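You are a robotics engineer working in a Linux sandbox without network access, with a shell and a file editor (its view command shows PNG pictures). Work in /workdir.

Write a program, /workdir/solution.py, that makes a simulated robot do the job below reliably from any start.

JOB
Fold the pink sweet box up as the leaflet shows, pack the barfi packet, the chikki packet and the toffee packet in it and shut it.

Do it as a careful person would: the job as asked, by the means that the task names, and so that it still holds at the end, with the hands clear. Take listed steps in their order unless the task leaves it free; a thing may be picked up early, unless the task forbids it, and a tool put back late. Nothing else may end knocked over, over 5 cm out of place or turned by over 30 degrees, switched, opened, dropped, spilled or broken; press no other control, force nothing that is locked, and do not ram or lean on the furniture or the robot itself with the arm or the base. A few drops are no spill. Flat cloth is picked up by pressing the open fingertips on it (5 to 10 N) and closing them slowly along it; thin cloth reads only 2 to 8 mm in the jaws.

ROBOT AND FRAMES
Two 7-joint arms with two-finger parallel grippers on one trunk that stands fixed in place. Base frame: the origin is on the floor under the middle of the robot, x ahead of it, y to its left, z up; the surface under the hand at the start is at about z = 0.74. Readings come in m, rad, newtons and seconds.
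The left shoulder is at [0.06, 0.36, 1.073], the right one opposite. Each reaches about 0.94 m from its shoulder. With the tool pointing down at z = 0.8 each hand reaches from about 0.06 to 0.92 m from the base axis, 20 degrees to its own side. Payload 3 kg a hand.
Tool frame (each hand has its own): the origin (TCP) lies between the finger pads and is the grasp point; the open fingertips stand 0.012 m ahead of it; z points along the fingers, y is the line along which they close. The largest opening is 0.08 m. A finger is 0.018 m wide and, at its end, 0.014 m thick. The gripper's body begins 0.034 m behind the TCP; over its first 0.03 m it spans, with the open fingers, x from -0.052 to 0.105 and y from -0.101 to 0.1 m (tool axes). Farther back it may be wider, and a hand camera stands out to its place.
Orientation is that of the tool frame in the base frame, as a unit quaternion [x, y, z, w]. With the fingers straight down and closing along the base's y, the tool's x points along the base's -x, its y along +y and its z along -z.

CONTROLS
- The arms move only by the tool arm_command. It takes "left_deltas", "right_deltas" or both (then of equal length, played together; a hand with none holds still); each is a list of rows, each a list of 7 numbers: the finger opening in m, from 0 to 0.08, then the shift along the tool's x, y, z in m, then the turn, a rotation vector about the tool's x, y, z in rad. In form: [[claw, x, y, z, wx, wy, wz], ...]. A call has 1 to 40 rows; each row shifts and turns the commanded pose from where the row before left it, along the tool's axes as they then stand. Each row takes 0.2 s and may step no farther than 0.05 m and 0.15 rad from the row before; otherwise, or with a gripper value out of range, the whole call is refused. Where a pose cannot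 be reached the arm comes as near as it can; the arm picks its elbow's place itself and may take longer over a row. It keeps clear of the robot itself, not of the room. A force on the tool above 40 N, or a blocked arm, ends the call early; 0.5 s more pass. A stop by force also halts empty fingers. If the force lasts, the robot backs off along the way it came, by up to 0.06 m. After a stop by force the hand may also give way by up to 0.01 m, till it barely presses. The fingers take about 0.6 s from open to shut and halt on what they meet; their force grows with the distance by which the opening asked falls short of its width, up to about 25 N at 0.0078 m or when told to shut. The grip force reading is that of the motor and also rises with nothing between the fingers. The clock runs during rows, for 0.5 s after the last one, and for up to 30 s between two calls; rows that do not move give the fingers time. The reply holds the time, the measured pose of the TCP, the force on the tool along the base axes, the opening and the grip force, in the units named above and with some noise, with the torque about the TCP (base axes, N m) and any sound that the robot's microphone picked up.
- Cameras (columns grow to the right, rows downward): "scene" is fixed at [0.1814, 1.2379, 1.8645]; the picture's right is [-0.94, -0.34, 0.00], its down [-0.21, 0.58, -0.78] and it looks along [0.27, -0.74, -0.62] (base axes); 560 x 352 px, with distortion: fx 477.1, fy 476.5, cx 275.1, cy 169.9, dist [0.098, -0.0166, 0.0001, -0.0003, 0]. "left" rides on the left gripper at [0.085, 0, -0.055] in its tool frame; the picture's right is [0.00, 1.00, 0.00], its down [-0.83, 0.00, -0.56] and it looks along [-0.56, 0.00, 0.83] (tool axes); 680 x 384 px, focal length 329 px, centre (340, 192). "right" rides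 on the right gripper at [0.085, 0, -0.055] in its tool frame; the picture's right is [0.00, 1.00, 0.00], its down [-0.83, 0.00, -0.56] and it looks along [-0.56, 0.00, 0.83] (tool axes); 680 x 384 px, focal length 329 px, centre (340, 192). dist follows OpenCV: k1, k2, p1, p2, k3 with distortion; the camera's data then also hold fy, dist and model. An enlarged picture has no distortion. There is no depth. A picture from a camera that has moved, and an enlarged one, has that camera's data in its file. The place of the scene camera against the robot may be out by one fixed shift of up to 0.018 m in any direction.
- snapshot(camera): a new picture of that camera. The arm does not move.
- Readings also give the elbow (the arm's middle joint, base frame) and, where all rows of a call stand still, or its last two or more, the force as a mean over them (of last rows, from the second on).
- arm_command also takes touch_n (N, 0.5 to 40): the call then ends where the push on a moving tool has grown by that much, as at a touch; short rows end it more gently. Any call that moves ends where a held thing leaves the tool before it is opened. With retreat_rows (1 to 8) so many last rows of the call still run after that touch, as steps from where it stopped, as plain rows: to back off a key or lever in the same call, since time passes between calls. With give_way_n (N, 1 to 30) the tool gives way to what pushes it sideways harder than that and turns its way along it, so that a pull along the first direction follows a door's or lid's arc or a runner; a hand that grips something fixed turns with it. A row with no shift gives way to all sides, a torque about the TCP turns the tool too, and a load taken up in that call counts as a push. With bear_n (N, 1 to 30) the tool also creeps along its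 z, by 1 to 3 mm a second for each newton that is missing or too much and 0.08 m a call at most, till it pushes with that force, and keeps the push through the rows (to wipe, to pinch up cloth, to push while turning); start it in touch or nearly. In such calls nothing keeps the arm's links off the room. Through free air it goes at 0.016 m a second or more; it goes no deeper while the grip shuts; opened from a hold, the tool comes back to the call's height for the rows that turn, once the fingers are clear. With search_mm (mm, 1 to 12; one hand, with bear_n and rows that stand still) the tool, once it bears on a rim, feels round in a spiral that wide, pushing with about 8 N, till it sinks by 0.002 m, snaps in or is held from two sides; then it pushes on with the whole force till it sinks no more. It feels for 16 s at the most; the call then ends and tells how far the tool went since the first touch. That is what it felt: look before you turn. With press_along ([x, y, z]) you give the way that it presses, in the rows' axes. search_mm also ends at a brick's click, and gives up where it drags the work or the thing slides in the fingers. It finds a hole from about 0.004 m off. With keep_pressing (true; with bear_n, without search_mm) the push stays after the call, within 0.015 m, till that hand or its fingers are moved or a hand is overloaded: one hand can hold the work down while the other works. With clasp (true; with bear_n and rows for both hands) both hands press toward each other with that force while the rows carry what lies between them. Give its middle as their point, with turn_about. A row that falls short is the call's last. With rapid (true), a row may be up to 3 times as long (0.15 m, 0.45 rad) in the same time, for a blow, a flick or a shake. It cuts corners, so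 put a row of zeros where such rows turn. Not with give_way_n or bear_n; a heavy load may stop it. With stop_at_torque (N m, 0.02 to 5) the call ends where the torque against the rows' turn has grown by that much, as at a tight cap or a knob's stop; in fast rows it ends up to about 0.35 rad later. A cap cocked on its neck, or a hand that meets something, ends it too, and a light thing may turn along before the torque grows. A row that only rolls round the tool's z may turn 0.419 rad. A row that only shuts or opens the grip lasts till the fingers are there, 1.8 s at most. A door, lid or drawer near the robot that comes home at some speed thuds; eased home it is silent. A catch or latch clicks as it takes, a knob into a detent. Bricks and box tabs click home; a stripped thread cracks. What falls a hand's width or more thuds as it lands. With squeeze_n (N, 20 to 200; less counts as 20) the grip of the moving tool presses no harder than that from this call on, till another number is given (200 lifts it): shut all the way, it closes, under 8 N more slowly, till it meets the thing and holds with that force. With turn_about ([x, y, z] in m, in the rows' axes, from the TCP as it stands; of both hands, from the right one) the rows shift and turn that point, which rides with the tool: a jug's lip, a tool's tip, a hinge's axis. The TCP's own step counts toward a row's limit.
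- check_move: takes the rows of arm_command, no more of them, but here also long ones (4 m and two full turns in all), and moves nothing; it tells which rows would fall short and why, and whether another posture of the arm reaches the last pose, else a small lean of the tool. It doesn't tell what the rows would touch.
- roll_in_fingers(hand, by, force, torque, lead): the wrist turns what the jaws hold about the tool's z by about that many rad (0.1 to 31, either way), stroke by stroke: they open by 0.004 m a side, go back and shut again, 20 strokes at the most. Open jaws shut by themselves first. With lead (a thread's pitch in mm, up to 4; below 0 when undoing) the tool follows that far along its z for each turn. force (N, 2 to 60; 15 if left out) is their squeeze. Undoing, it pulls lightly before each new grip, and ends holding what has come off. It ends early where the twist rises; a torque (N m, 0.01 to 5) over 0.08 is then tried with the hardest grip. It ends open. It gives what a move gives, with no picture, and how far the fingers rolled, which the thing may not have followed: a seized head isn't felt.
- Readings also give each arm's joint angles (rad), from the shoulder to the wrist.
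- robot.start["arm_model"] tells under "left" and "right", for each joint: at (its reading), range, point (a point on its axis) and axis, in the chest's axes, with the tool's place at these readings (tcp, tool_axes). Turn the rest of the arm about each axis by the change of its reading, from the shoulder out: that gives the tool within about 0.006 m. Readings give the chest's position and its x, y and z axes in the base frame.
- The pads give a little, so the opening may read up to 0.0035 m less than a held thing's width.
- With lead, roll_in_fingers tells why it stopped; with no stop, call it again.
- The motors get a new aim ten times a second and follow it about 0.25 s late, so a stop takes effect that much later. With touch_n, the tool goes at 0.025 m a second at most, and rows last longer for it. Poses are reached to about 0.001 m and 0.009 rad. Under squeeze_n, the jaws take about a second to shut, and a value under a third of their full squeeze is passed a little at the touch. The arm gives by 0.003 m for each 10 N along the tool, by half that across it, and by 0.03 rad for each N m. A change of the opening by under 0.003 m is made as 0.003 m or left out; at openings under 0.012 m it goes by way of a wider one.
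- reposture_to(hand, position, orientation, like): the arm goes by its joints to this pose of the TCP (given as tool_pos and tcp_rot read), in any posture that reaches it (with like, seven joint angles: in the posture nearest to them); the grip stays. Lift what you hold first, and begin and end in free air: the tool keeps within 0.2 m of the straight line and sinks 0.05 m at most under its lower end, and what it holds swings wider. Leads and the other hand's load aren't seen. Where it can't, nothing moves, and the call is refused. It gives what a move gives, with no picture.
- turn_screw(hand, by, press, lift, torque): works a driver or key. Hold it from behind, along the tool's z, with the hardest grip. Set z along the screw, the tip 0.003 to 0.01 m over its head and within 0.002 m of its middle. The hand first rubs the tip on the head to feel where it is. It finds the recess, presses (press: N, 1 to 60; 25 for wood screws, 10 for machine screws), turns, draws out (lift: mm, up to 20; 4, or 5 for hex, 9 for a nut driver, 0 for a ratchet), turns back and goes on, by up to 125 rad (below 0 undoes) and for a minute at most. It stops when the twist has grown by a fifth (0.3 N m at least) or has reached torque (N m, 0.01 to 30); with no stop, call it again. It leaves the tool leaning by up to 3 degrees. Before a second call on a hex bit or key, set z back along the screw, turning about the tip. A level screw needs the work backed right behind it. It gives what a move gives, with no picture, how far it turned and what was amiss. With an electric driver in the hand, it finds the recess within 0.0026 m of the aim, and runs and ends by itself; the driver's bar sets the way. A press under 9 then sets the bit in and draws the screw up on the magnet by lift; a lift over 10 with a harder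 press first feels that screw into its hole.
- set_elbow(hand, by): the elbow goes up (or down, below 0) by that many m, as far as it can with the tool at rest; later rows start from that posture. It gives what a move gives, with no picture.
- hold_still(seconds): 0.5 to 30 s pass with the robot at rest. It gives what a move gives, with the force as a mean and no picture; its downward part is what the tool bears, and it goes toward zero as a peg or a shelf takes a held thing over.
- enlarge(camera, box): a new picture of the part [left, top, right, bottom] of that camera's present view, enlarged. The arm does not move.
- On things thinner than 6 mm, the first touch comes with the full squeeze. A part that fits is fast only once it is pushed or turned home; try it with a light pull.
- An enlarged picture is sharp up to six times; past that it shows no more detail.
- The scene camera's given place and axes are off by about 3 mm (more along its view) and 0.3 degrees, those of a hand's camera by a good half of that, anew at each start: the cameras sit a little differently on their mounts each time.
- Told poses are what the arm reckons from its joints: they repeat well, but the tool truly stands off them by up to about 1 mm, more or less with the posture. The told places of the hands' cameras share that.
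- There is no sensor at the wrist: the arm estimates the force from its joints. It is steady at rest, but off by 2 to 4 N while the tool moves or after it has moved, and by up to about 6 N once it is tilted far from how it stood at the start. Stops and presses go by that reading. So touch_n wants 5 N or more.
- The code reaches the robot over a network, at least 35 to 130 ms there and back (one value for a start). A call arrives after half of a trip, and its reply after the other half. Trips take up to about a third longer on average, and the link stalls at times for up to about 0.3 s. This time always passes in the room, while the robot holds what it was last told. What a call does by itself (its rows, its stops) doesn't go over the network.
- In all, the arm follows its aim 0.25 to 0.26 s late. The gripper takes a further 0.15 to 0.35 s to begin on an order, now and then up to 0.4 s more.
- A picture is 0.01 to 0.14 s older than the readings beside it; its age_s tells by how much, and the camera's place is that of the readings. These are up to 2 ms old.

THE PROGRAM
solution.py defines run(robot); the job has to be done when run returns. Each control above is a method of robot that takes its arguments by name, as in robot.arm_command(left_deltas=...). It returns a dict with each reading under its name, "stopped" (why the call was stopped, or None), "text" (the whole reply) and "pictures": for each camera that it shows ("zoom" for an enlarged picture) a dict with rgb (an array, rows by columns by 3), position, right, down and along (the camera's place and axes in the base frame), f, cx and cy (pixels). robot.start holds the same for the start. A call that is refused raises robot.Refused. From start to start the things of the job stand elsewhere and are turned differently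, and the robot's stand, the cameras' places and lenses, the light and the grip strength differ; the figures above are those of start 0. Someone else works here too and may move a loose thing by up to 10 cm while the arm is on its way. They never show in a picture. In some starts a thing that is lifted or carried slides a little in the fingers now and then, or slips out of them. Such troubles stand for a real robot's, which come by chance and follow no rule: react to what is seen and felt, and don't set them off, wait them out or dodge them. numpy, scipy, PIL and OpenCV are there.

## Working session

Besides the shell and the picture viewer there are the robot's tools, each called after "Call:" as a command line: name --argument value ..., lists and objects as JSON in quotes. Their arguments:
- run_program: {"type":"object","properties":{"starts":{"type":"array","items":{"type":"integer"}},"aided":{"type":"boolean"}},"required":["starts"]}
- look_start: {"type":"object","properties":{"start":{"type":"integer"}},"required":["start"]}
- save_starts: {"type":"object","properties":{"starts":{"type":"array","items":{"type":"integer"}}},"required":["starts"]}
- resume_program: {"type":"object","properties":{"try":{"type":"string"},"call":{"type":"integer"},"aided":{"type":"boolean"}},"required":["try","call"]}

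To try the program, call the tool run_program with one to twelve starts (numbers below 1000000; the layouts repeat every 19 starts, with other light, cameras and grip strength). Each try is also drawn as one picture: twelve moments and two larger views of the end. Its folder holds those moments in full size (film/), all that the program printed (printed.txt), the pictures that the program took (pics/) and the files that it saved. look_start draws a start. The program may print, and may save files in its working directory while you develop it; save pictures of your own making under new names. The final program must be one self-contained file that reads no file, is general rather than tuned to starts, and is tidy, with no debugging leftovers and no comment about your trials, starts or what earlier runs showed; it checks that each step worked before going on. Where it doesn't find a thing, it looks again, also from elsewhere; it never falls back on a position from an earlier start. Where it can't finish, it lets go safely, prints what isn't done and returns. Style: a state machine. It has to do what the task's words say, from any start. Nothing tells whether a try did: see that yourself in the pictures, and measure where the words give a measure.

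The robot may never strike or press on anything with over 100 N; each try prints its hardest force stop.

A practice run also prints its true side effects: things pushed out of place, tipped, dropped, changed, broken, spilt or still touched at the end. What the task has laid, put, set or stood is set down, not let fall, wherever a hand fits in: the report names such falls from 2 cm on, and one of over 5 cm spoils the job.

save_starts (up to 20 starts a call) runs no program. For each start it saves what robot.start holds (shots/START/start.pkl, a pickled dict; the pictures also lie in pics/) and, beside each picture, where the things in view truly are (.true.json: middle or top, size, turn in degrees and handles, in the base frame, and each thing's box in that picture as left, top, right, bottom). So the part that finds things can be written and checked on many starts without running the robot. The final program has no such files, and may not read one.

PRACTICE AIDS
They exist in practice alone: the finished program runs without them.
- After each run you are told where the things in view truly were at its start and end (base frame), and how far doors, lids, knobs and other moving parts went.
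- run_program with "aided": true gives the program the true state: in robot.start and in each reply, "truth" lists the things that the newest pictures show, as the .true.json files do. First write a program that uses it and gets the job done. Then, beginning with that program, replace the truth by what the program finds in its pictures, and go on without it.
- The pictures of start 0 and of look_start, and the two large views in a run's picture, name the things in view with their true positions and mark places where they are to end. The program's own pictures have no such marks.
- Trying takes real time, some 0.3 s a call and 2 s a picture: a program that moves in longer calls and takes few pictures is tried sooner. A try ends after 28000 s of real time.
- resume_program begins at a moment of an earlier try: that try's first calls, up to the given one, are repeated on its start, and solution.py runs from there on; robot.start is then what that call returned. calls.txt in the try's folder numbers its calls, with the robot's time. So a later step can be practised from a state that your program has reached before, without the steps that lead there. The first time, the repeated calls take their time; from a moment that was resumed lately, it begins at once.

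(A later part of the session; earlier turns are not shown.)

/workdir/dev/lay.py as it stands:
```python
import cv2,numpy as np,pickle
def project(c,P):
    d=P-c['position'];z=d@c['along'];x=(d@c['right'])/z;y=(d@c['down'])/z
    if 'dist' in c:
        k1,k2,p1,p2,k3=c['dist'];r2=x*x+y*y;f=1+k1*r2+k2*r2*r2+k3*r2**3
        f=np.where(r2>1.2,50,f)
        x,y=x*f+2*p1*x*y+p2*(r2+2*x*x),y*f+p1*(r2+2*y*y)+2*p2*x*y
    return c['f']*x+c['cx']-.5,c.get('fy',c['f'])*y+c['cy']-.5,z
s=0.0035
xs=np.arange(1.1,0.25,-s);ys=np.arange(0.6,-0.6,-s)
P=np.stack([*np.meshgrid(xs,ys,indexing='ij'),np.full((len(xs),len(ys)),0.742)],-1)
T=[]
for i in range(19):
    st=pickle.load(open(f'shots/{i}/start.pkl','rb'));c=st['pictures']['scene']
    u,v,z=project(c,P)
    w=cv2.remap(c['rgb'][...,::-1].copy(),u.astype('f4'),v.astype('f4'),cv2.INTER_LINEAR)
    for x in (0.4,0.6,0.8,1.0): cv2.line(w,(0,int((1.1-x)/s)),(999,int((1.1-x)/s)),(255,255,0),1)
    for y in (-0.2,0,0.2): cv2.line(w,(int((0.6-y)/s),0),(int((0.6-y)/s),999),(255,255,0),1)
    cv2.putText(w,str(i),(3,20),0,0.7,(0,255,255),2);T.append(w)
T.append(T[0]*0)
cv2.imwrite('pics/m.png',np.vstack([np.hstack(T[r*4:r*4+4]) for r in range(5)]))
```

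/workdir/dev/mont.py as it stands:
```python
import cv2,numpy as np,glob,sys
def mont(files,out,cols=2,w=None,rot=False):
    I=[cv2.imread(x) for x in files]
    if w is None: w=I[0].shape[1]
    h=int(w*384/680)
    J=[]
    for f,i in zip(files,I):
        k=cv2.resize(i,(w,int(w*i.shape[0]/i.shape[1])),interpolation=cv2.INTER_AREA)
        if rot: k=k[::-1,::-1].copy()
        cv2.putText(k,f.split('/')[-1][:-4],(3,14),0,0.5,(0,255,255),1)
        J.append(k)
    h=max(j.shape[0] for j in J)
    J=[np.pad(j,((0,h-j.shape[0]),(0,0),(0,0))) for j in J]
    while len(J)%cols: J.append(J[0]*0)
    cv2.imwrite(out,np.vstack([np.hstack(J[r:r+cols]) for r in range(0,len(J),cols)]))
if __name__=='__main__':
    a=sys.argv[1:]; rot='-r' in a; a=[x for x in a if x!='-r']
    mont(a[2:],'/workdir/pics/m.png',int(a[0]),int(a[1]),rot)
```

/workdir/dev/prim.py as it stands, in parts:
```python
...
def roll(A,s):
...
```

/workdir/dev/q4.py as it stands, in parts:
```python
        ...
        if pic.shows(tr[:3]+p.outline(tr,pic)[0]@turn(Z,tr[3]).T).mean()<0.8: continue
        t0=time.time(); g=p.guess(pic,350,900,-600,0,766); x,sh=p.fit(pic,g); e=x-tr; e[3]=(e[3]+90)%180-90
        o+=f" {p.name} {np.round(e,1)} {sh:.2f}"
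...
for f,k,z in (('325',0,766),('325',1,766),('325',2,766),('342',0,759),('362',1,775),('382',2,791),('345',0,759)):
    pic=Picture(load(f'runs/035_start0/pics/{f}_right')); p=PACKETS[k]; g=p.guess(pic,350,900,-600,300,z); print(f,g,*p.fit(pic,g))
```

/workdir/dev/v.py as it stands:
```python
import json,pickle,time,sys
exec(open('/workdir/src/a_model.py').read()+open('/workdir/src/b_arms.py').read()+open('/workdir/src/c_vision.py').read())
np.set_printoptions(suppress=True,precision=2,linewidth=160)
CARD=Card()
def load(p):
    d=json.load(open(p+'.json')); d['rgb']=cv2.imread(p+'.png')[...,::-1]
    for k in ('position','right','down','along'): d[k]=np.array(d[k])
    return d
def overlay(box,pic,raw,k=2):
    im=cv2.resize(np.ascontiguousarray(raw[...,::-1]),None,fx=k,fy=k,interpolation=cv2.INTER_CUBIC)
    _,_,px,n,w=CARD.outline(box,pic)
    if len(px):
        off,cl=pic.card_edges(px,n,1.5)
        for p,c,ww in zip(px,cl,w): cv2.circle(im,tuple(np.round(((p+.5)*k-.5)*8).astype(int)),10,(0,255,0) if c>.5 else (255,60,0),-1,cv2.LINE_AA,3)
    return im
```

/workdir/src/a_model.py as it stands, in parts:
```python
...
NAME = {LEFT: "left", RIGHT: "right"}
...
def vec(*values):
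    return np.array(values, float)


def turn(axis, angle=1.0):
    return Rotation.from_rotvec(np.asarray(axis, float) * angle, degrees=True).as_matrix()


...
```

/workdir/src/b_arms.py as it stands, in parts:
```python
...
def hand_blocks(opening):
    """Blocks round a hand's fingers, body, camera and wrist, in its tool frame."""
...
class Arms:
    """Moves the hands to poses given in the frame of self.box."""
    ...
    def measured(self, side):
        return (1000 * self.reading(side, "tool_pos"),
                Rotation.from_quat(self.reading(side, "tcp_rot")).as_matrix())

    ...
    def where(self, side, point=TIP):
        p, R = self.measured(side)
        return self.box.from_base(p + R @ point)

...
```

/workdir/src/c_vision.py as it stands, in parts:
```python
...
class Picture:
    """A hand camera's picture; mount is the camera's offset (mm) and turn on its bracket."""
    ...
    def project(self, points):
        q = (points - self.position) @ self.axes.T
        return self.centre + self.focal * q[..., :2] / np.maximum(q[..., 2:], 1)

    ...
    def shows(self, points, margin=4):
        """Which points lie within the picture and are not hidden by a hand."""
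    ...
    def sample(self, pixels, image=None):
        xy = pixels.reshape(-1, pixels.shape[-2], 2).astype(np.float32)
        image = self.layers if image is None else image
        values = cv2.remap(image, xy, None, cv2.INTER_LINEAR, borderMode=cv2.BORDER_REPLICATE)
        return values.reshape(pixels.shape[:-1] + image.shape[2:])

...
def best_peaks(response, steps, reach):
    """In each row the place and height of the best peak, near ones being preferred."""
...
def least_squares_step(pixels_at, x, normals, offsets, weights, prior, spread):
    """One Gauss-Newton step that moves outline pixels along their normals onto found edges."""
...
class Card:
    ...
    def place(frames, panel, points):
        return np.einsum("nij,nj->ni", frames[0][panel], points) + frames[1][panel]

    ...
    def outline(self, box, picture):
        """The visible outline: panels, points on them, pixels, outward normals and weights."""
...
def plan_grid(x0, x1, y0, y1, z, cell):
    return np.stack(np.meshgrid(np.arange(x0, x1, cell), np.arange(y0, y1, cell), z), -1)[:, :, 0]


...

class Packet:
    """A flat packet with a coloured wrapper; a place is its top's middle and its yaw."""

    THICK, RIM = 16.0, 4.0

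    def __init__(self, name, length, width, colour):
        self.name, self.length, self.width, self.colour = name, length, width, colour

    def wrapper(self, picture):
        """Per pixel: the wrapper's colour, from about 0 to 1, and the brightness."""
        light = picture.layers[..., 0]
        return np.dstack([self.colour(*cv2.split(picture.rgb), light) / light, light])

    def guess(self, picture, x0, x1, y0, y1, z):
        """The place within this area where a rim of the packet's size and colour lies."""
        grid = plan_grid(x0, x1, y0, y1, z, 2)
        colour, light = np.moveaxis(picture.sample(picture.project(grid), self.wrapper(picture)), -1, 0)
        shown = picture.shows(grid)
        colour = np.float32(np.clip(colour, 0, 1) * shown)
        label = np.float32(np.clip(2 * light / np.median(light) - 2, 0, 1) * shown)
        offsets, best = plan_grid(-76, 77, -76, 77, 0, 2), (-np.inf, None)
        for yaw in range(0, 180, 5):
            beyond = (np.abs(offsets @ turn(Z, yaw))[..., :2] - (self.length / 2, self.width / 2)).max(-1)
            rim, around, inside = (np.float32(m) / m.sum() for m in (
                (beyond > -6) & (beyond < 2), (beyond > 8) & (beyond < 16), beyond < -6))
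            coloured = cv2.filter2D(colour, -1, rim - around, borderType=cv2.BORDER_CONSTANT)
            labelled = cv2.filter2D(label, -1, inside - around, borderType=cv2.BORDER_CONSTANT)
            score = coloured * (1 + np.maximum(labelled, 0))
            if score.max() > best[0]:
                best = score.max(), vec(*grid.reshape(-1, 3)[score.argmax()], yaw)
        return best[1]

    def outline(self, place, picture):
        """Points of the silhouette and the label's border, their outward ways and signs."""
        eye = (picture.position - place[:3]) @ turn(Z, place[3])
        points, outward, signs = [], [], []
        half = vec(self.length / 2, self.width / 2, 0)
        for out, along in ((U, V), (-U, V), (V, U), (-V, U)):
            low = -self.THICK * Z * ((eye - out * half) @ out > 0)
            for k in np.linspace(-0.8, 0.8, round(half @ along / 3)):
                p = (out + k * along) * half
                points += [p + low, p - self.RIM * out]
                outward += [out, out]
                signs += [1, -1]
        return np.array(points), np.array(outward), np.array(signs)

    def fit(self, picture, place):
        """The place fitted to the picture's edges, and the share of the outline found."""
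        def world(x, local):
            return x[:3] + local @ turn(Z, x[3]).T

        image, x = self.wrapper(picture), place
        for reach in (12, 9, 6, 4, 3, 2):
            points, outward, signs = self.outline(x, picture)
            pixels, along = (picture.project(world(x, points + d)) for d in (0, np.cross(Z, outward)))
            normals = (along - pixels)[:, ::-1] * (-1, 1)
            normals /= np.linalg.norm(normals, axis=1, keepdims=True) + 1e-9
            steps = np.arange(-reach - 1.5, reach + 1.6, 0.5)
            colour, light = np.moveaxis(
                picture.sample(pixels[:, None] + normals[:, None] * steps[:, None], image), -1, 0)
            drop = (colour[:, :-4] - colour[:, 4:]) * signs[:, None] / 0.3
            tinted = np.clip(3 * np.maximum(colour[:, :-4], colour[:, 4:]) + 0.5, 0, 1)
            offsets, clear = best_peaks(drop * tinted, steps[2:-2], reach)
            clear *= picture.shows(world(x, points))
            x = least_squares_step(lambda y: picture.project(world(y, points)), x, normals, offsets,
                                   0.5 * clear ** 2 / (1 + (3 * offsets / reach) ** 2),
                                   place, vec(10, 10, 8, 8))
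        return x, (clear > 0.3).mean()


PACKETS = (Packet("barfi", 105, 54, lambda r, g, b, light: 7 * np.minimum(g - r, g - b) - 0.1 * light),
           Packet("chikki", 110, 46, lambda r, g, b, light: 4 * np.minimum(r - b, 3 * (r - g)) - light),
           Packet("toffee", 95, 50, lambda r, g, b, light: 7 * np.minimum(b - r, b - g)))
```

```bash
cd /workdir; cut -c1-120 runs/016_start0/log.txt | head -40; cut -c1-150 runs/018_start0/log.txt | head -16; grep -v 'stopped in row' runs/035_start0/log.txt | sed -E 's/ (lbe|lfe|li|lo|lt|rbe|rfe|ri|ro|rt|B|F|L|T|lw|rw)=[-0-9.]+//g' | cut -c1-130 | head -24; tail -5 runs/036_start0/calls.txt | cut -c1-200
```

```text
frame 0.5691 0.1418 -10.68 12
pre t=5.4 r [ 39.6 -20.2   8.2] F[-0.1  1.5  1. ] g80.0 e[0 0 0]  box[0 0 1] -11 0
  >> stopped in row 4 (right hand): the force on the tool changed by as much as was asked; the commanded pose now lies o
touch t=6.9 r [ 39.5 -20.7   3.1] F[0.7 0.6 1. ] g80.0 e[0 0 0]  box[1 0 1] -11 0
press2 t=7.6 r [ 40.2 -19.7   2.8] F[-0.7 -0.8  4.6] g80.0 e[0 0 0]  box[1 0 1] -11 0
 drag39 t=8.4 r [ 40.2 -19.7   2.8] F[-0.3 -0.6  4.7] g80.0 e[0 0 0]  box[1 0 1] -11 0
 drag38 t=9.2 r [ 39.7 -19.7   2.8] F[ 1.7 -0.8  4.5] g79.8 e[0 0 0]  box[1 0 1] -11 0
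 drag35 t=10.1 r [ 36.4 -19.9   3. ] F[ 2.8 -0.1  4.9] g79.8 e[0 0 0]  box[0 1 1] -11 0
 drag30 t=11.3 r [ 31.2 -19.7   2.7] F[ 2.2 -0.4  5. ] g80.0 e[0 0 0]  box[-2  1  1] -11 0
 drag31 t=12.0 r [ 31.2 -19.7   2.7] F[ 1.  -1.3  5.3] g80.0 e[0 0 0]  box[-2  1  1] -11 0
 drag32 t=12.8 r [ 32.  -19.5   2.8] F[-0.3 -0.3  5.4] g80.0 e[0 0 0]  box[-2  1  1] -11 0
 drag35 t=13.8 r [ 34.1 -19.3   3. ] F[-1.7 -0.1  6. ] g80.0 e[0 0 0]  box[-1  1  1] -11 0
 drag40 t=14.9 r [ 39.3 -19.    3. ] F[-3.6  1.3  5.5] g79.8 e[0 0 0]  box[1 1 1] -11 0
press4 t=15.7 r [ 39.7 -19.    3. ] F[-4.8  0.5  8.8] g80.0 e[0 0 0]  box[1 1 1] -11 0
 drag39 t=16.5 r [ 39.7 -19.    3. ] F[-3.2  0.2  8.6] g80.0 e[0 0 0]  box[1 1 1] -11 0
 drag38 t=17.2 r [ 39.7 -19.    3. ] F[-0.4  0.5  8. ] g80.0 e[0 0 0]  box[1 1 1] -11 0
 drag35 t=18.2 r [ 37.4 -19.5   2.9] F[2.8 1.7 7.4] g80.0 e[0 0 0]  box[0 1 1] -11 0
 drag30 t=19.3 r [ 32.9 -19.6   2.8] F[ 4.2 -0.3  7.3] g79.8 e[0 0 0]  box[-2  1  1] -11 0
 drag31 t=20.1 r [ 32.9 -19.6   2.8] F[ 2.1 -2.3  8.4] g79.8 e[0 0 0]  box[-2  1  1] -11 0
 drag32 t=20.9 r [ 32.9 -19.7   2.8] F[-0.8 -2.7  9.3] g79.8 e[0 0 0]  box[-2  1  1] -11 0
 drag35 t=21.8 r [ 34.8 -19.3   3. ] F[-3.7 -1.6  9.3] g80.0 e[0 0 0]  box[-1  1  1] -11 0
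 drag40 t=23.0 r [ 40.  -18.8   2.6] F[-4.6  1.3 10.3] g80.0 e[0 0 0]  box[1 1 1] -11 0
press7 t=23.8 r [ 40.  -18.8   2.5] F[-5.9 -1.7 15.3] g80.0 e[0 0 0]  box[1 1 1] -11 0
 drag39 t=24.5 r [ 40.  -18.8   2.5] F[-3.8  0.1 15.1] g80.0 e[0 0 0]  box[1 1 1] -11 0
 drag38 t=25.3 r [ 40.  -18.8   2.5] F[-0.7  0.7 13.9] g80.0 e[0 0 0]  box[1 2 1] -11 0
 drag35 t=26.2 r [ 39.3 -18.9   2.8] F[ 3.5  1.4 13.1] g79.8 e[0 0 0]  box[1 1 1] -11 0
 drag30 t=27.4 r [ 34.5 -19.3   2.8] F[ 5.5  0.9 13.7] g79.5 e[0 0 0]  box[-2  2  1] -11 0
 drag31 t=28.2 r [ 34.4 -19.3   2.7] F[ 4.5  0.1 14.1] g79.5 e[0 0 0]  box[-2  2  1] -11 0
 drag32 t=28.9 r [ 34.4 -19.3   2.7] F[ 2.  -2.2 15.2] g79.5 e[0 0 0]  box[-2  2  1] -11 0
 drag35 t=29.9 r [ 35.  -19.4   2.9] F[-5.4 -4.4 17.7] g80.0 e[0 0 0]  box[-2  2  1] -11 0
 drag40 t=31.1 r [ 39.3 -17.9   3. ] F[-8.  -1.4 14.6] g80.0 e[0 0 0]  box[1 2 1] -11 0
moved t=34.6 r [ 19.4 -40.1   3. ] F[1.4 4.1 7.8] g79.8 e[0 0 0]  box[-11 -16   2] -8 0
frame 0.5549 0.1276 -7.97 12
ill pressing with: 20
right_ft_torque: [-0.33, 0.27, 0.01]
right_gripper_width: 0.08
right_grip_force: 0.1
right_joint angles: [0.321, 0.918, 0.358, 1.642, -0.291, 0.52, -0.66]
right_elbow: [0.3341, -0.239, 1.2039]
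right joints allow a turn about the tool's z of: [3.316, -3.316]
frame 0.5691 0.1418 -10.68 12
  >> stopped in row 4 (right hand): the force on the tool changed by as much as was asked; the commanded pose now lies on the row's line, as far along
hold t=9.2 r [ 59.4 -50.1   4.8] F[ 0.8 -2.  25. ] g80.0 e[0 0 0]  box[0 0 1] -11 0
 in t=14.0 l [-123.   40.    1.] F[-8.9 -1.4  2.3] g78.3 e[0 0 0]  box[0 0 1] -11 0
 up t=16.8 l [-103.3   40.    50.4] F[ 0.7 -0.2  2. ] g80.0 e[0 0 0] F=13.6 box[2 1 1] -11 0
 rel t=18.1 l [-133.7   40.    55.5] F[0.6 1.9 1.2] g80.0 e[0 0 0] F=13.6 box[2 1 1] -11 0
frame 0.569 0.1417 -11.31 10
  >> stopped in row 4 (right hand): the force on the tool changed by as much as was asked; the commanded pose now lies on the row's line, as far along
hold t=24.9 r [135.  -54.5   4.9] F[ 0.6 -0.2 23.2] g79.8 e[0 0 0] F=13.6 box[0 0 2] -11 0
 over t=31.4 l [-9.4 50.4 40.7] F[-6.6  0.2  7.6] g78.5 e[0 0 0] F=139.4 lfe=-4.1 rfe=-4.1 box[0 0 2] -11 0
 dwell t=39.0 l [-8.7 50.3 39.6] F[-4.3  0.2  5.3] g79.0 e[0 0 0] F=141.1 lfe=-9.6 rfe=-9.6 box[0 0 2] -11 0
 back t=41.8 l [-70.5  50.6  94.5] F[0.4 1.5 0.2] g80.0 e[0 0 0] F=82.9 lfe=-1.0 box[0 0 2] -11 0
frame 0.5691 0.1417 -11.28 11
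 swept t=48.5 l [-49.8  83.   38. ] F[-2.3  6.6  6.3] g59.5 e[0 0 1] F=137.6 lfe=-4.3 li=0.6 lt=1.0 rbe=1.4 rw=1.4 box[ 9 -5  1] -13 0
 shut t=50.7 l [-44.8  66.9  36.2] F[-1.1  3.3  1.4] g23.2 e[0 0 0] F=128.2 lfe=-0.9 li=0.6 lt=1.0 rbe=1.4 rw=1.4 box[ 8 -5  2] -13 0
 dwell t=58.2 l [-44.8  66.9  36.2] F[-1.1  3.4  1.6] g23.2 e[0 0 0] F=128.1 lfe=-0.9 li=0.6 lt=1.0 rbe=1.4 rw=1.4 box[ 8 -5  2] -13 0
 over t=480.2 r [ 117.9 -350.1   47.1] F[0.7 1.7 1.8] g74.2 e[0 0 1] E[ 34 -26 122] box[-1 -1  1] 0 0
 grip t=482.9 r [ 117.2 -349.9   17. ] F[1.5 0.3 1.5] g52.7 e[0 0 0] E[ 34 -26 120] box[-1 -1  1] 0 0
 lift t=485.7 r [ 117.7 -349.9  126.4] F[ 0.9  1.8 -0.4] g52.7 e[0 0 0] E[ 31 -27 126] box[-1 -1  1] 0 0
    barfi (array([  81., -334.,  128.]), 156.0, 0)
 above t=489.2 r [-13.  -39.5 135.4] F[0.  0.3 0.3] g52.7 e[0 0 1] E[ 17 -12 126] box[-1 -1  1] 0 0
    barfi (array([-12.,  -1., 125.]), 88.0, 18)
 near t=491.4 r [ -1.7 -40.6  47.6] F[0.9 0.6 2.6] g52.7 e[0 0 0] E[ 19 -10 121] box[-2 -1  2] 0 0
 down t=492.7 r [ -1.3 -40.4  43.8] F[ 0.2 -0.5  0.7] g52.7 e[0 0 0] E[ 19 -10 121] box[-4 -1  1] -1 0
    barfi (array([ 0., -1., 34.]), 88.0, 18)
 open t=495.0 r [ -1.2 -40.3  43.9] F[ 0.2 -0.8  1.4] g58.7 e[0 0 0] E[ 19 -10 121] box[-7 -2  1] -2 0
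    barfi (array([ 0., -4., 11.]), 88.0, 0)
 up t=496.8 r [-13.1 -40.1 146.9] F[ 1.3  1.1 -0.4] g58.7 e[0 0 0] E[ 16 -11 126] box[-7 -2  1] -2 0
    barfi (array([ 0., -4., 11.]), 88.0, 0)
 over t=504.4 r [  46.  -410.4   46.1] F[-0.5 -0.8  1.4] g65.8 e[0 0 0] E[ 27 -22 128] box[-7 -2  1] -2 0
 grip t=507.3 r [  46.3 -410.8   16.2] F[1.8 0.6 0.1] g44.7 e[0 0 0] E[ 28 -21 126] box[-7 -2  1] -2 0
 lift t=510.2 r [  45.7 -411.3  125.9] F[0.4 0.2 0.2] g44.7 e[0 0 0] E[ 23 -24 132] box[-7 -2  1] -2 0
    chikki (array([  46., -412.,  128.]), 156.0, 0)
 above t=514.1 r [-12.8   0.5 135.8] F[1.5 0.  1. ] g44.7 e[0 0 0] E[ 16  -9 123] box[-7 -2  1] -2 0
    chikki (array([-13.,   1., 138.]), 91.0, 7)
 near t=516.3 r [-1.   1.2 48.7] F[-0.2  1.2  1.6] g44.7 e[0 0 0] E[ 18  -8 118] box[-7 -2  1] -2 0
 down t=517.7 r [-0.4  0.4 36.8] F[-0.3  0.3  2.1] g44.7 e[0 0 0] E[ 19  -7 117] box[-7 -2  1] -2 0
    chikki (array([-1.,  1., 39.]), 90.0, 7)
 open t=520.0 r [-0.3  0.2 36.6] F[-0.3  0.1  2.6] g50.8 e[0 0 0] E[ 19  -7 117] box[-7 -2  1] -2 0
    chikki (array([ 0.,  1., 27.]), 90.0, 0)
380 610.4 s hold_still
381 610.4 s snapshot
382 613.8 s arm_command
383 613.8 s snapshot
384 613.9 s enlarge
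```

```bash
cd /workdir; ls runs/035_start0/pics | grep png | tr '\n' ' '; python3 dev/mont.py 2 680 runs/035_start0/pics/325_right.png runs/035_start0/pics/342_right.png runs/035_start0/pics/362_right.png runs/035_start0/pics/382_right.png
```

```text
325_right.png 332_right.png 334_right.png 337_right.png 340_right.png 342_right.png 345_right.png 352_right.png 354_right.png 357_right.png 360_right.png 362_right.png 364_right.png 372_right.png 374_right.png 377_right.png 380_right.png 382_right.png 385_scene.png 386_zoom.png 
```

View /workdir/pics/m.png

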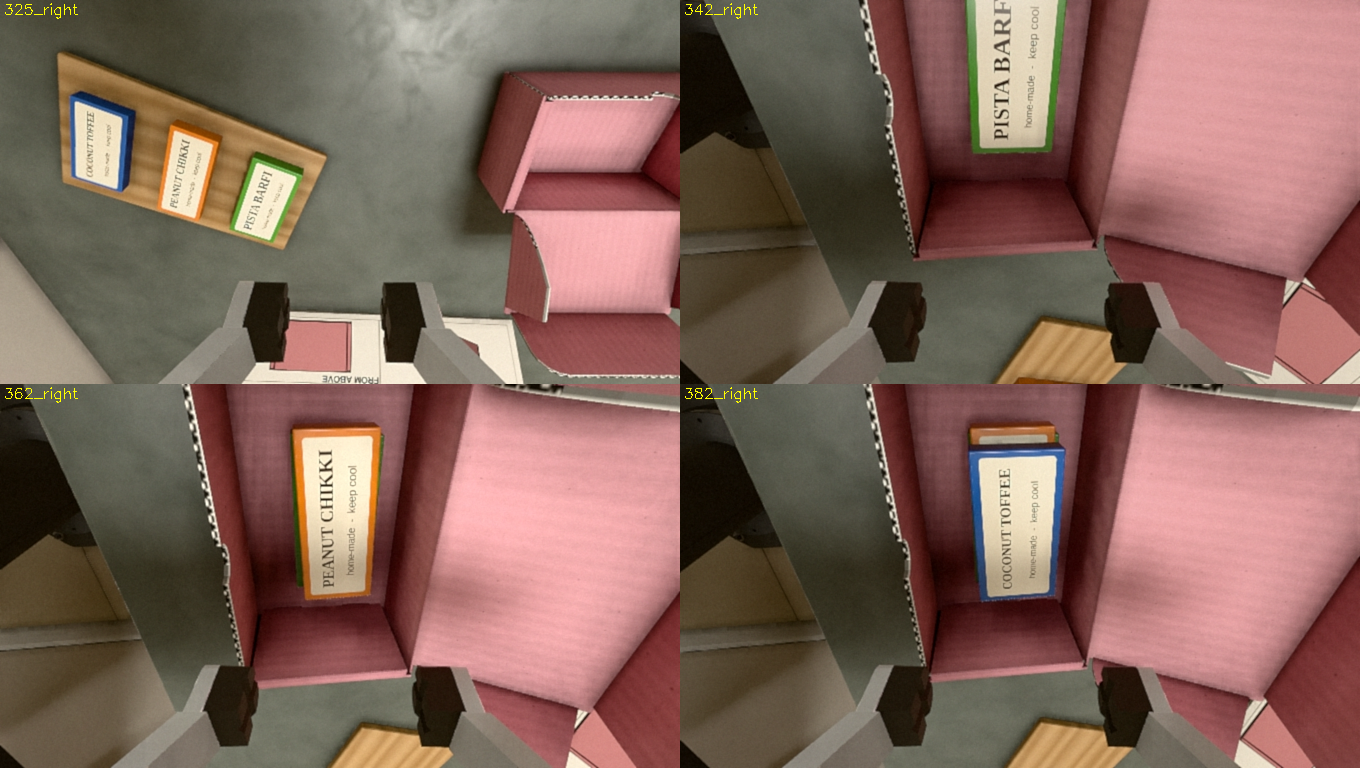

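```bash
cd /workdir; python3 dev/lay.py; python3 -c "
import cv2; im=cv2.imread('pics/m.png'); print(im.shape)"
```

```text
(1215, 1372, 3)
```

View /workdir/pics/m.png

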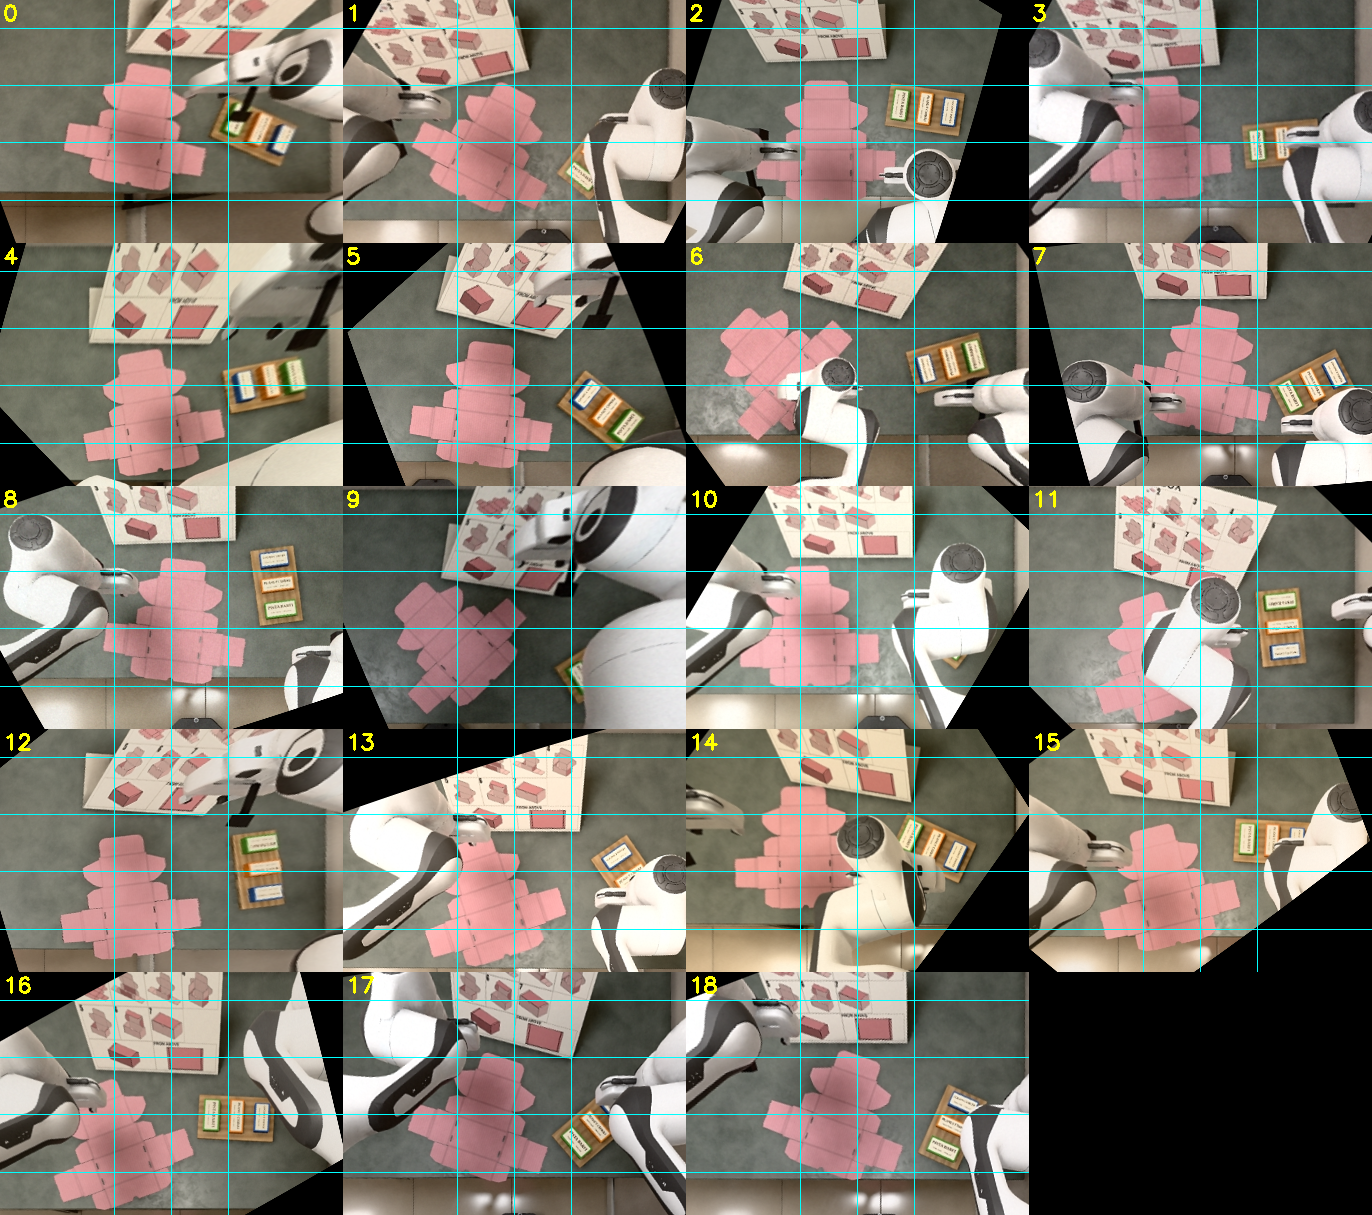

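```bash
cd /workdir; cat > dev/q5.py <<'E'
exec(open('dev/v.py').read())
res={p.name:[] for p in PACKETS}
for i in range(19):
    st=pickle.load(open(f'shots/{i}/start.pkl','rb')); A=Arms(type('r',(),{'start':st}))
    hands=[(*A.measured(s),hand_blocks(80)) for s in NAME]
    T={t['name']:t for c in ('scene','left','right') for t in json.load(open(f'shots/{i}/pics/000_{c}.true.json'))['things']}
    d=st['pictures']['right']; pic=Picture(d,hands=hands)
    luma=pic.rgb@np.float32([.299,.587,.114])
    for p in PACKETS:
        t=T.get(p.name+' packet')
        if not t: continue
        tr=vec(*(1000*np.array(t['centre'][:2])),766,t['yaw'])
        if pic.shows(tr[:3]+p.outline(tr,pic)[0]@turn(Z,tr[3]).T).mean()<0.99: continue
        o=[]
        for out,al,h,hl in ((U,V,p.length/2,p.width/2),(V,U,p.width/2,p.length/2)):
            e=[]
            for sg in (1,-1):
                s=np.arange(h-12,h+2,0.1); k=np.linspace(-.6,.6,15)*hl
                P=tr[:3]+(sg*s[None,:,None]*out+k[:,None,None]*al)@turn(Z,tr[3]).T
                prof=np.median(pic.sample(pic.project(P),luma),0); g=prof[:-10]-prof[10:]
                g=np.convolve(g,np.ones(9)/9,'same'); e.append(s[5:-5][g.argmax()])
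            o.append(h-np.mean(e))
        res[p.name].append(o)
for k,v in res.items(): v=np.array(v); print(k,len(v),np.median(v,0),v.std(0)); print(v.T)
E
python3 dev/q5.py
```

```text
barfi 13 [3.6 5. ] [0.96 1.09]
[[4.05 3.1  1.7  4.05 3.6  4.15 3.65 3.45 3.75 3.65 1.75 1.85 1.6 ]
 [5.1  4.55 5.05 5.2  5.   5.6  2.35 4.7  5.2  5.   5.15 2.4  2.85]]
chikki 17 [2.05 2.1 ] [0.97 0.93]
[[2.05 2.85 1.8  2.1  3.9  1.6  1.55 2.3  4.3  1.95 1.6  4.05 3.8  1.9  2.05 3.75 1.65]
 [2.1  1.75 2.   2.35 2.1  4.2  1.75 4.15 2.3  2.   1.85 2.15 4.3  2.   2.1  4.1  1.9 ]]
toffee 16 [3.17 4.58] [0.47 0.2 ]
[[3.75 2.85 3.   3.25 1.6  3.15 3.4  3.1  3.5  3.5  2.85 3.2  3.5  3.35 2.9  3.05]
 [4.7  4.4  4.2  4.65 4.95 4.55 4.6  4.25 4.65 4.75 4.3  4.65 4.55 4.7  4.3  4.5 ]]
```

```bash
cd /workdir; python3 - <<'E'
s=open('src/c_vision.py').read()
a=s.index('class Packet:')
s=s[:a]+'''class Packet:
    """A flat packet with a coloured wrapper; a place is its top's middle and its yaw."""

    THICK, LABEL = 16.0, vec(0.93, 0.816, 0)

    def __init__(self, name, length, width, colour):
        self.name, self.length, self.width, self.colour = name, length, width, colour

    def wrapper(self, picture):
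        """Per pixel: the wrapper's colour, from about 0 to 1, and the brightness."""
        light = picture.layers[..., 0]
        return np.dstack([self.colour(*cv2.split(picture.rgb), light) / light,
                          cv2.cvtColor(picture.rgb, cv2.COLOR_RGB2GRAY) + 10])

    def guess(self, picture, middle, reach):
        """The place round this middle where a rim of the packet's size and colour lies."""
        x, y, z = middle
        grid = plan_grid(x - reach, x + reach, y - reach, y + reach, z, 2)
        colour, light = np.moveaxis(picture.sample(picture.project(grid), self.wrapper(picture)), -1, 0)
        shown = picture.shows(grid)
        colour = np.float32(np.clip(colour, 0, 1) * shown)
        label = np.float32(np.clip(2 * light / np.median(light) - 2, 0, 1) * shown)
        offsets, best = plan_grid(-76, 77, -76, 77, 0, 2), (-np.inf, None)
        for yaw in range(0, 180, 5):
            beyond = (np.abs(offsets @ turn(Z, yaw))[..., :2] - (self.length / 2, self.width / 2)).max(-1)
            rim, around, inside = (np.float32(m) / m.sum() for m in (
                (beyond > -6) & (beyond < 2), (beyond > 8) & (beyond < 16), beyond < -6))
            coloured = cv2.filter2D(colour, -1, rim - around, borderType=cv2.BORDER_CONSTANT)
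            labelled = cv2.filter2D(label, -1, inside - around, borderType=cv2.BORDER_CONSTANT)
            score = coloured * (1 + np.maximum(labelled, 0))
            if score.max() > best[0]:
                best = score.max(), vec(*grid.reshape(-1, 3)[score.argmax()], yaw)
        return best[1]

    def outline(self, place, picture):
        """Points of the silhouette and the label's border, their outward ways, which are which."""
        eye = (picture.position - place[:3]) @ turn(Z, place[3])
        points, outward = [], []
        half = vec(self.length / 2, self.width / 2, 0)
        for out, along in ((U, V), (-U, V), (V, U), (-V, U)):
            low = -self.THICK * Z * ((eye - out * half) @ out > 0)
            for k in np.linspace(-0.8, 0.8, round(half @ along / 3)):
                p = (out + k * along) * half
                points += [p + low, p * self.LABEL]
                outward += [out, out]
        return np.array(points), np.array(outward), np.arange(len(points)) % 2 == 1

    def fit(self, picture, place):
        """The place fitted to the picture's edges, and the share of the outline found."""
        def world(x, local):
            return x[:3] + local @ turn(Z, x[3]).T

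        image, x = self.wrapper(picture), place
        for reach in (16, 12, 9, 6, 4, 3, 2):
            points, outward, on_label = self.outline(x, picture)
            pixels, along = (picture.project(world(x, points + d)) for d in (0, np.cross(Z, outward)))
            normals = (along - pixels)[:, ::-1] * (-1, 1)
            normals /= np.linalg.norm(normals, axis=1, keepdims=True) + 1e-9
            steps = np.arange(-reach - 1, reach + 1.1, 0.5)
            colour, light = np.moveaxis(
                picture.sample(pixels[:, None] + normals[:, None] * steps[:, None], image), -1, 0)
            darker = (light[:, :-2] - light[:, 2:]) / light.max(1, keepdims=True) / 0.06
            rim = np.clip(4 * (np.roll(colour, -4, 1) - np.roll(colour, 6, 1))[:, 1:-1], 0, 1)
            paler = (colour[:, :-2] - colour[:, 2:]) / 0.15 * np.clip(3 * colour[:, :-2] + 0.5, 0, 1)
            offsets, clear = best_peaks(np.where(on_label[:, None], darker * rim, paler), steps[1:-1], reach)
            shown = picture.shows(world(x, points))
            weights = shown * np.where(on_label, 1, 0.1) * clear ** 2 / (1 + (3 * offsets / reach) ** 2)
            x = least_squares_step(lambda y: picture.project(world(y, points)), x, normals, offsets,
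                                   weights, place, vec(15, 15, 15, 8))
        return x, ((clear > 0.3) & shown).mean()


PACKETS = (
    Packet("barfi", 105, 54, lambda r, g, b, light: 7 * np.minimum(g - r, g - b) - 0.1 * light),
    Packet("chikki", 110, 46, lambda r, g, b, light: 4 * np.min([r - b, 3 * (r - g), 4 * (g - b)], 0) - light),
    Packet("toffee", 95, 50, lambda r, g, b, light: 7 * np.minimum(b - r, b - g)))
'''
open('src/c_vision.py','w').write(s)
q=open('dev/q4.py').read().replace('p.guess(pic,350,900,-600,0,766)','p.guess(pic,(620,-300,766),300)').replace('p.guess(pic,350,900,-600,300,z)','p.guess(pic,(620,-150,z),400)')
open('dev/q4.py','w').write(q)
E
python3 dev/q4.py
```

```text
0 foot 906  barfi [-6.7 -1.1  4.9  0. ] 0.76 chikki [-15.1  -1.   17.3   0.1] 0.89 toffee [ 1.5 -0.3 -2.9  0.1] 1.00 0.38
1 foot 762  chikki [-4.7 -3.4 14.6 -1.1] 0.68 toffee [-0.3  0.6  3.8  0.3] 1.00 0.38
2 foot 897  barfi [ 0.   1.6  1.  -0.1] 0.94 chikki [-24.5  -1.1  23.3   0.5] 0.87 toffee [-3.2  1.2  2.8 -0. ] 0.89 0.36
3 foot 832  barfi [2.3 3.1 0.7 0. ] 0.86 chikki [-6.1 -1.7 16.1  0. ] 0.91 toffee [1.9 1.9 1.3 0.1] 1.00 0.38
4 foot 753  barfi [ 3.1 -0.2 -4.  -0.2] 1.00 chikki [-9.  -2.3 16.6 -0.1] 0.92 toffee [-3.8 -2.3  6.1 -0.3] 0.92 0.38
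5 foot 801  chikki [-0.3  1.9  1.6  0.6] 1.00 toffee [-0.3  1.8  1.1  0.6] 1.00 0.37
6 foot 893  barfi [-2.9 -1.1  1.8  0. ] 0.72 chikki [-15.6   7.   18.7   0. ] 0.75 toffee [-5.4 -0.2  6.6  0. ] 0.92 0.37
7 foot 905  barfi [-5.  -1.   7.3  0.1] 0.92 chikki [-9.4  1.1 12.2  0.1] 0.90 toffee [2.5 0.3 0.1 0.1] 1.00 0.36
8 foot 884  barfi [ 0.9  1.4 -4.   0.5] 1.00 chikki [-17.4  -3.7  11.    1.1] 0.88 toffee [ 1.   1.3 -3.9  0.4] 1.00 0.38
9 foot 761  0.43
10 foot 850  chikki [ 1.9  1.2 -0.8  0.5] 1.00 toffee [ 1.7  1.8 -1.1  0.4] 0.92 0.39
11 foot 760  barfi [-0.2 -0.5  0.2 -0.1] 0.95 chikki [-8.4 -6.1 14.2 -0.3] 0.64 0.4
12 foot 800  barfi [ 0.7  0.4  2.4 -0.4] 0.99 chikki [-9.  -3.8 17.5 -0.2] 0.81 toffee [ 0.1 -0.3  4.3 -0.5] 1.00 0.38
13 foot 747  barfi [ 3.4 -3.1 -0.4 -0.1] 1.00 chikki [-11.8   1.7  15.6  -0. ] 0.77 toffee [ 3.9 -2.1 -1.2  0.1] 0.99 0.37
14 foot 897  barfi [-9.5  1.2  7.6 -0.4] 0.81 chikki [-16.6   2.   14.5  -2.1] 0.92 toffee [-6.1  3.2  4.9 -0.5] 0.81 0.37
15 foot 850  barfi [-7.5 -2.6  4.  -0.3] 0.65 chikki [-18.   -7.8  20.   -0.3] 0.92 toffee [-1.9 -0.2 -1.4 -0.3] 0.85 0.38
16 foot 748  barfi [ 0.3  1.4  0.2 -0.2] 0.84 chikki [-0.2  1.   0.4 -0.1] 0.99 toffee [0.1 0.8 0.6 0. ] 1.00 0.36
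17 foot 862  chikki [ 2.5  1.2  4.4 -0.3] 1.00 toffee [ 1.9  0.8  3.5 -0.2] 1.00 0.37
18 foot 849  barfi [-5.  -5.2 12.3 -0.4] 0.71 chikki [-7.1 -5.3 12.2  0.1] 0.94 toffee [-1.6 -1.6  2.2  0.1] 1.00 0.36
325 [ 662. -182.  766.  155.] [ 659.2  -181.82  769.87  156.12] 0.9166666666666666
325 [ 626. -258.  766.  155.] [ 623.87 -256.3   773.19  156.23] 0.9230769230769231
325 [ 594. -336.  766.  155.] [ 597.33 -340.79  762.93  156.17] 1.0
342 [582. 144. 759.  90.] [583.15 144.04 755.83  87.99] 0.7777777777777778
362 [582. 150. 775.  90.] [581.69 152.68 778.5   90.03] 0.9230769230769231
382 [582. 150. 791.  90.] [582.57 147.41 789.34  89.68] 0.9166666666666666
345 [586. 146. 759.  90.] [588.44 149.38 753.98  87.96] 0.75
```

```bash
cd /workdir; python3 - <<'E'
s=open('src/c_vision.py').read()
s=s.replace('''        """Per pixel: the wrapper's colour, from about 0 to 1, and the brightness."""
        light = picture.layers[..., 0]
        return np.dstack([self.colour(*cv2.split(picture.rgb), light) / light,
                          cv2.cvtColor(picture.rgb, cv2.COLOR_RGB2GRAY) + 10])''','''        """Per pixel: the wrapper's colour, from about 0 to 1, and how white it is."""
        light = picture.layers[..., 0]
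        return np.dstack([self.colour(*cv2.split(picture.rgb), light) / light, picture.rgb.min(2) + 10])''')
s=s.replace("light.max(1, keepdims=True) / 0.06","light.max(1, keepdims=True) / 0.12")
s=s.replace("rim = np.clip(4 * (np.roll(colour, -4, 1) - np.roll(colour, 6, 1))[:, 1:-1], 0, 1)","rim = np.clip(3 * np.roll(colour, -4, 1)[:, 1:-1] + 0.5, 0, 1)")
open('src/c_vision.py','w').write(s)
E
python3 dev/q4.py
```

```text
0 foot 906  barfi [ 3.8 -0.  -5.   0. ] 0.94 chikki [ 2.  -0.6 -3.1  0. ] 1.00 toffee [0.  0.3 0.9 0.1] 0.92 0.4
1 foot 762  chikki [-4.1 -2.9 12.4  0.1] 0.65 toffee [-0.3  0.6  3.7  0.3] 1.00 0.41
2 foot 897  barfi [-0.5  1.1  2.2 -0.1] 0.93 chikki [-4.8  0.6  6.6 -0. ] 0.87 toffee [-5.8  1.9  6.9  0. ] 0.80 0.37
3 foot 832  barfi [ 2.8  3.7 -0.7  0.1] 0.86 chikki [ 2.1  3.2 -0.4  0.1] 1.00 toffee [ 2.4  1.8 -0.1  0.1] 1.00 0.37
4 foot 753  barfi [ 3.8 -0.4 -5.1 -0.2] 1.00 chikki [ 3.   0.9 -3.4 -0.1] 0.98 toffee [ 3.1  1.3 -4.5 -0.3] 1.00 0.37
5 foot 801  chikki [-0.2  2.1  0.7  0.6] 1.00 toffee [-0.2  1.9  1.1  0.6] 1.00 0.38
6 foot 893  barfi [ 2.6 -1.5 -0.4 -0. ] 0.80 chikki [ 2.6 -0.9 -0.7  0.1] 1.00 toffee [ 2.7 -0.3 -1.6  0.1] 1.00 0.39
7 foot 905  barfi [ 3.3  1.2 -1.8  0.1] 1.00 chikki [1.5 1.1 1.2 0.1] 0.98 toffee [2.8 0.7 0.3 0.2] 1.00 0.37
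8 foot 884  barfi [ 1.6  1.6 -4.6  0.4] 1.00 chikki [ 2.6  1.8 -5.7  0.3] 0.95 toffee [ 3.7  1.9 -6.   0.5] 1.00 0.37
9 foot 761  0.42
10 foot 850  chikki [ 2.1  1.2 -1.9  0.5] 1.00 toffee [ 2.   1.9 -1.5  0.4] 0.91 0.4
11 foot 760  barfi [ 0.5 -0.1 -0.7 -0.2] 0.94 chikki [-15.9  -3.6  31.4  -0.2] 0.54 0.4
12 foot 800  barfi [ 1.4  0.6  1.5 -0.4] 0.99 chikki [ 0.3  0.4  2.1 -0.3] 0.93 toffee [ 0.4 -0.2  3.2 -0.4] 1.00 0.39
13 foot 747  barfi [ 4.  -3.5 -1.7 -0.1] 1.00 chikki [ 3.9 -2.4 -1.  -0. ] 1.00 toffee [ 4.7 -2.2 -2.1 -0. ] 0.94 0.37
14 foot 897  barfi [ 3.   1.7 -0.6 -0.5] 0.94 chikki [ 2.8  0.3 -1.  -0.4] 1.00 toffee [ 0.6  0.5  0.8 -0.4] 0.85 0.37
15 foot 850  barfi [-0.6 -0.7  0.2 -0.4] 0.69 chikki [-9.9 -2.6  8.6 -0.3] 0.92 toffee [-8.1 -0.4  9.2 -0.4] 0.76 0.36
16 foot 748  barfi [ 0.7  2.  -0.9 -0.1] 0.84 chikki [-5.  -0.9  8.8 -0.2] 0.90 toffee [ 0.3  0.8 -0.3 -0. ] 1.00 0.38
17 foot 862  chikki [ 3.1  1.2  2.2 -0.3] 1.00 toffee [ 2.   0.7  3.  -0.3] 1.00 0.37
18 foot 849  barfi [-5.  -5.  11.8 -0.3] 0.74 chikki [-0.8 -0.6  1.2  0.1] 1.00 toffee [-1.  -1.6  1.4  0.1] 1.00 0.37
325 [ 662. -182.  766.  155.] [ 667.79 -185.08  761.2   156.18] 1.0
325 [ 626. -258.  766.  155.] [ 632.37 -262.88  762.86  156.22] 1.0
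325 [ 594. -336.  766.  155.] [ 597.08 -340.22  763.67  156.14] 1.0
342 [582. 144. 759.  90.] [583.26 143.72 754.97  88.03] 0.7777777777777778
362 [582. 150. 775.  90.] [582.4  147.69 772.57  90.02] 1.0
382 [582. 150. 791.  90.] [582.51 147.5  789.8   89.67] 0.9166666666666666
345 [586. 146. 759.  90.] [587.89 147.71 755.24  87.97] 0.6666666666666666
```

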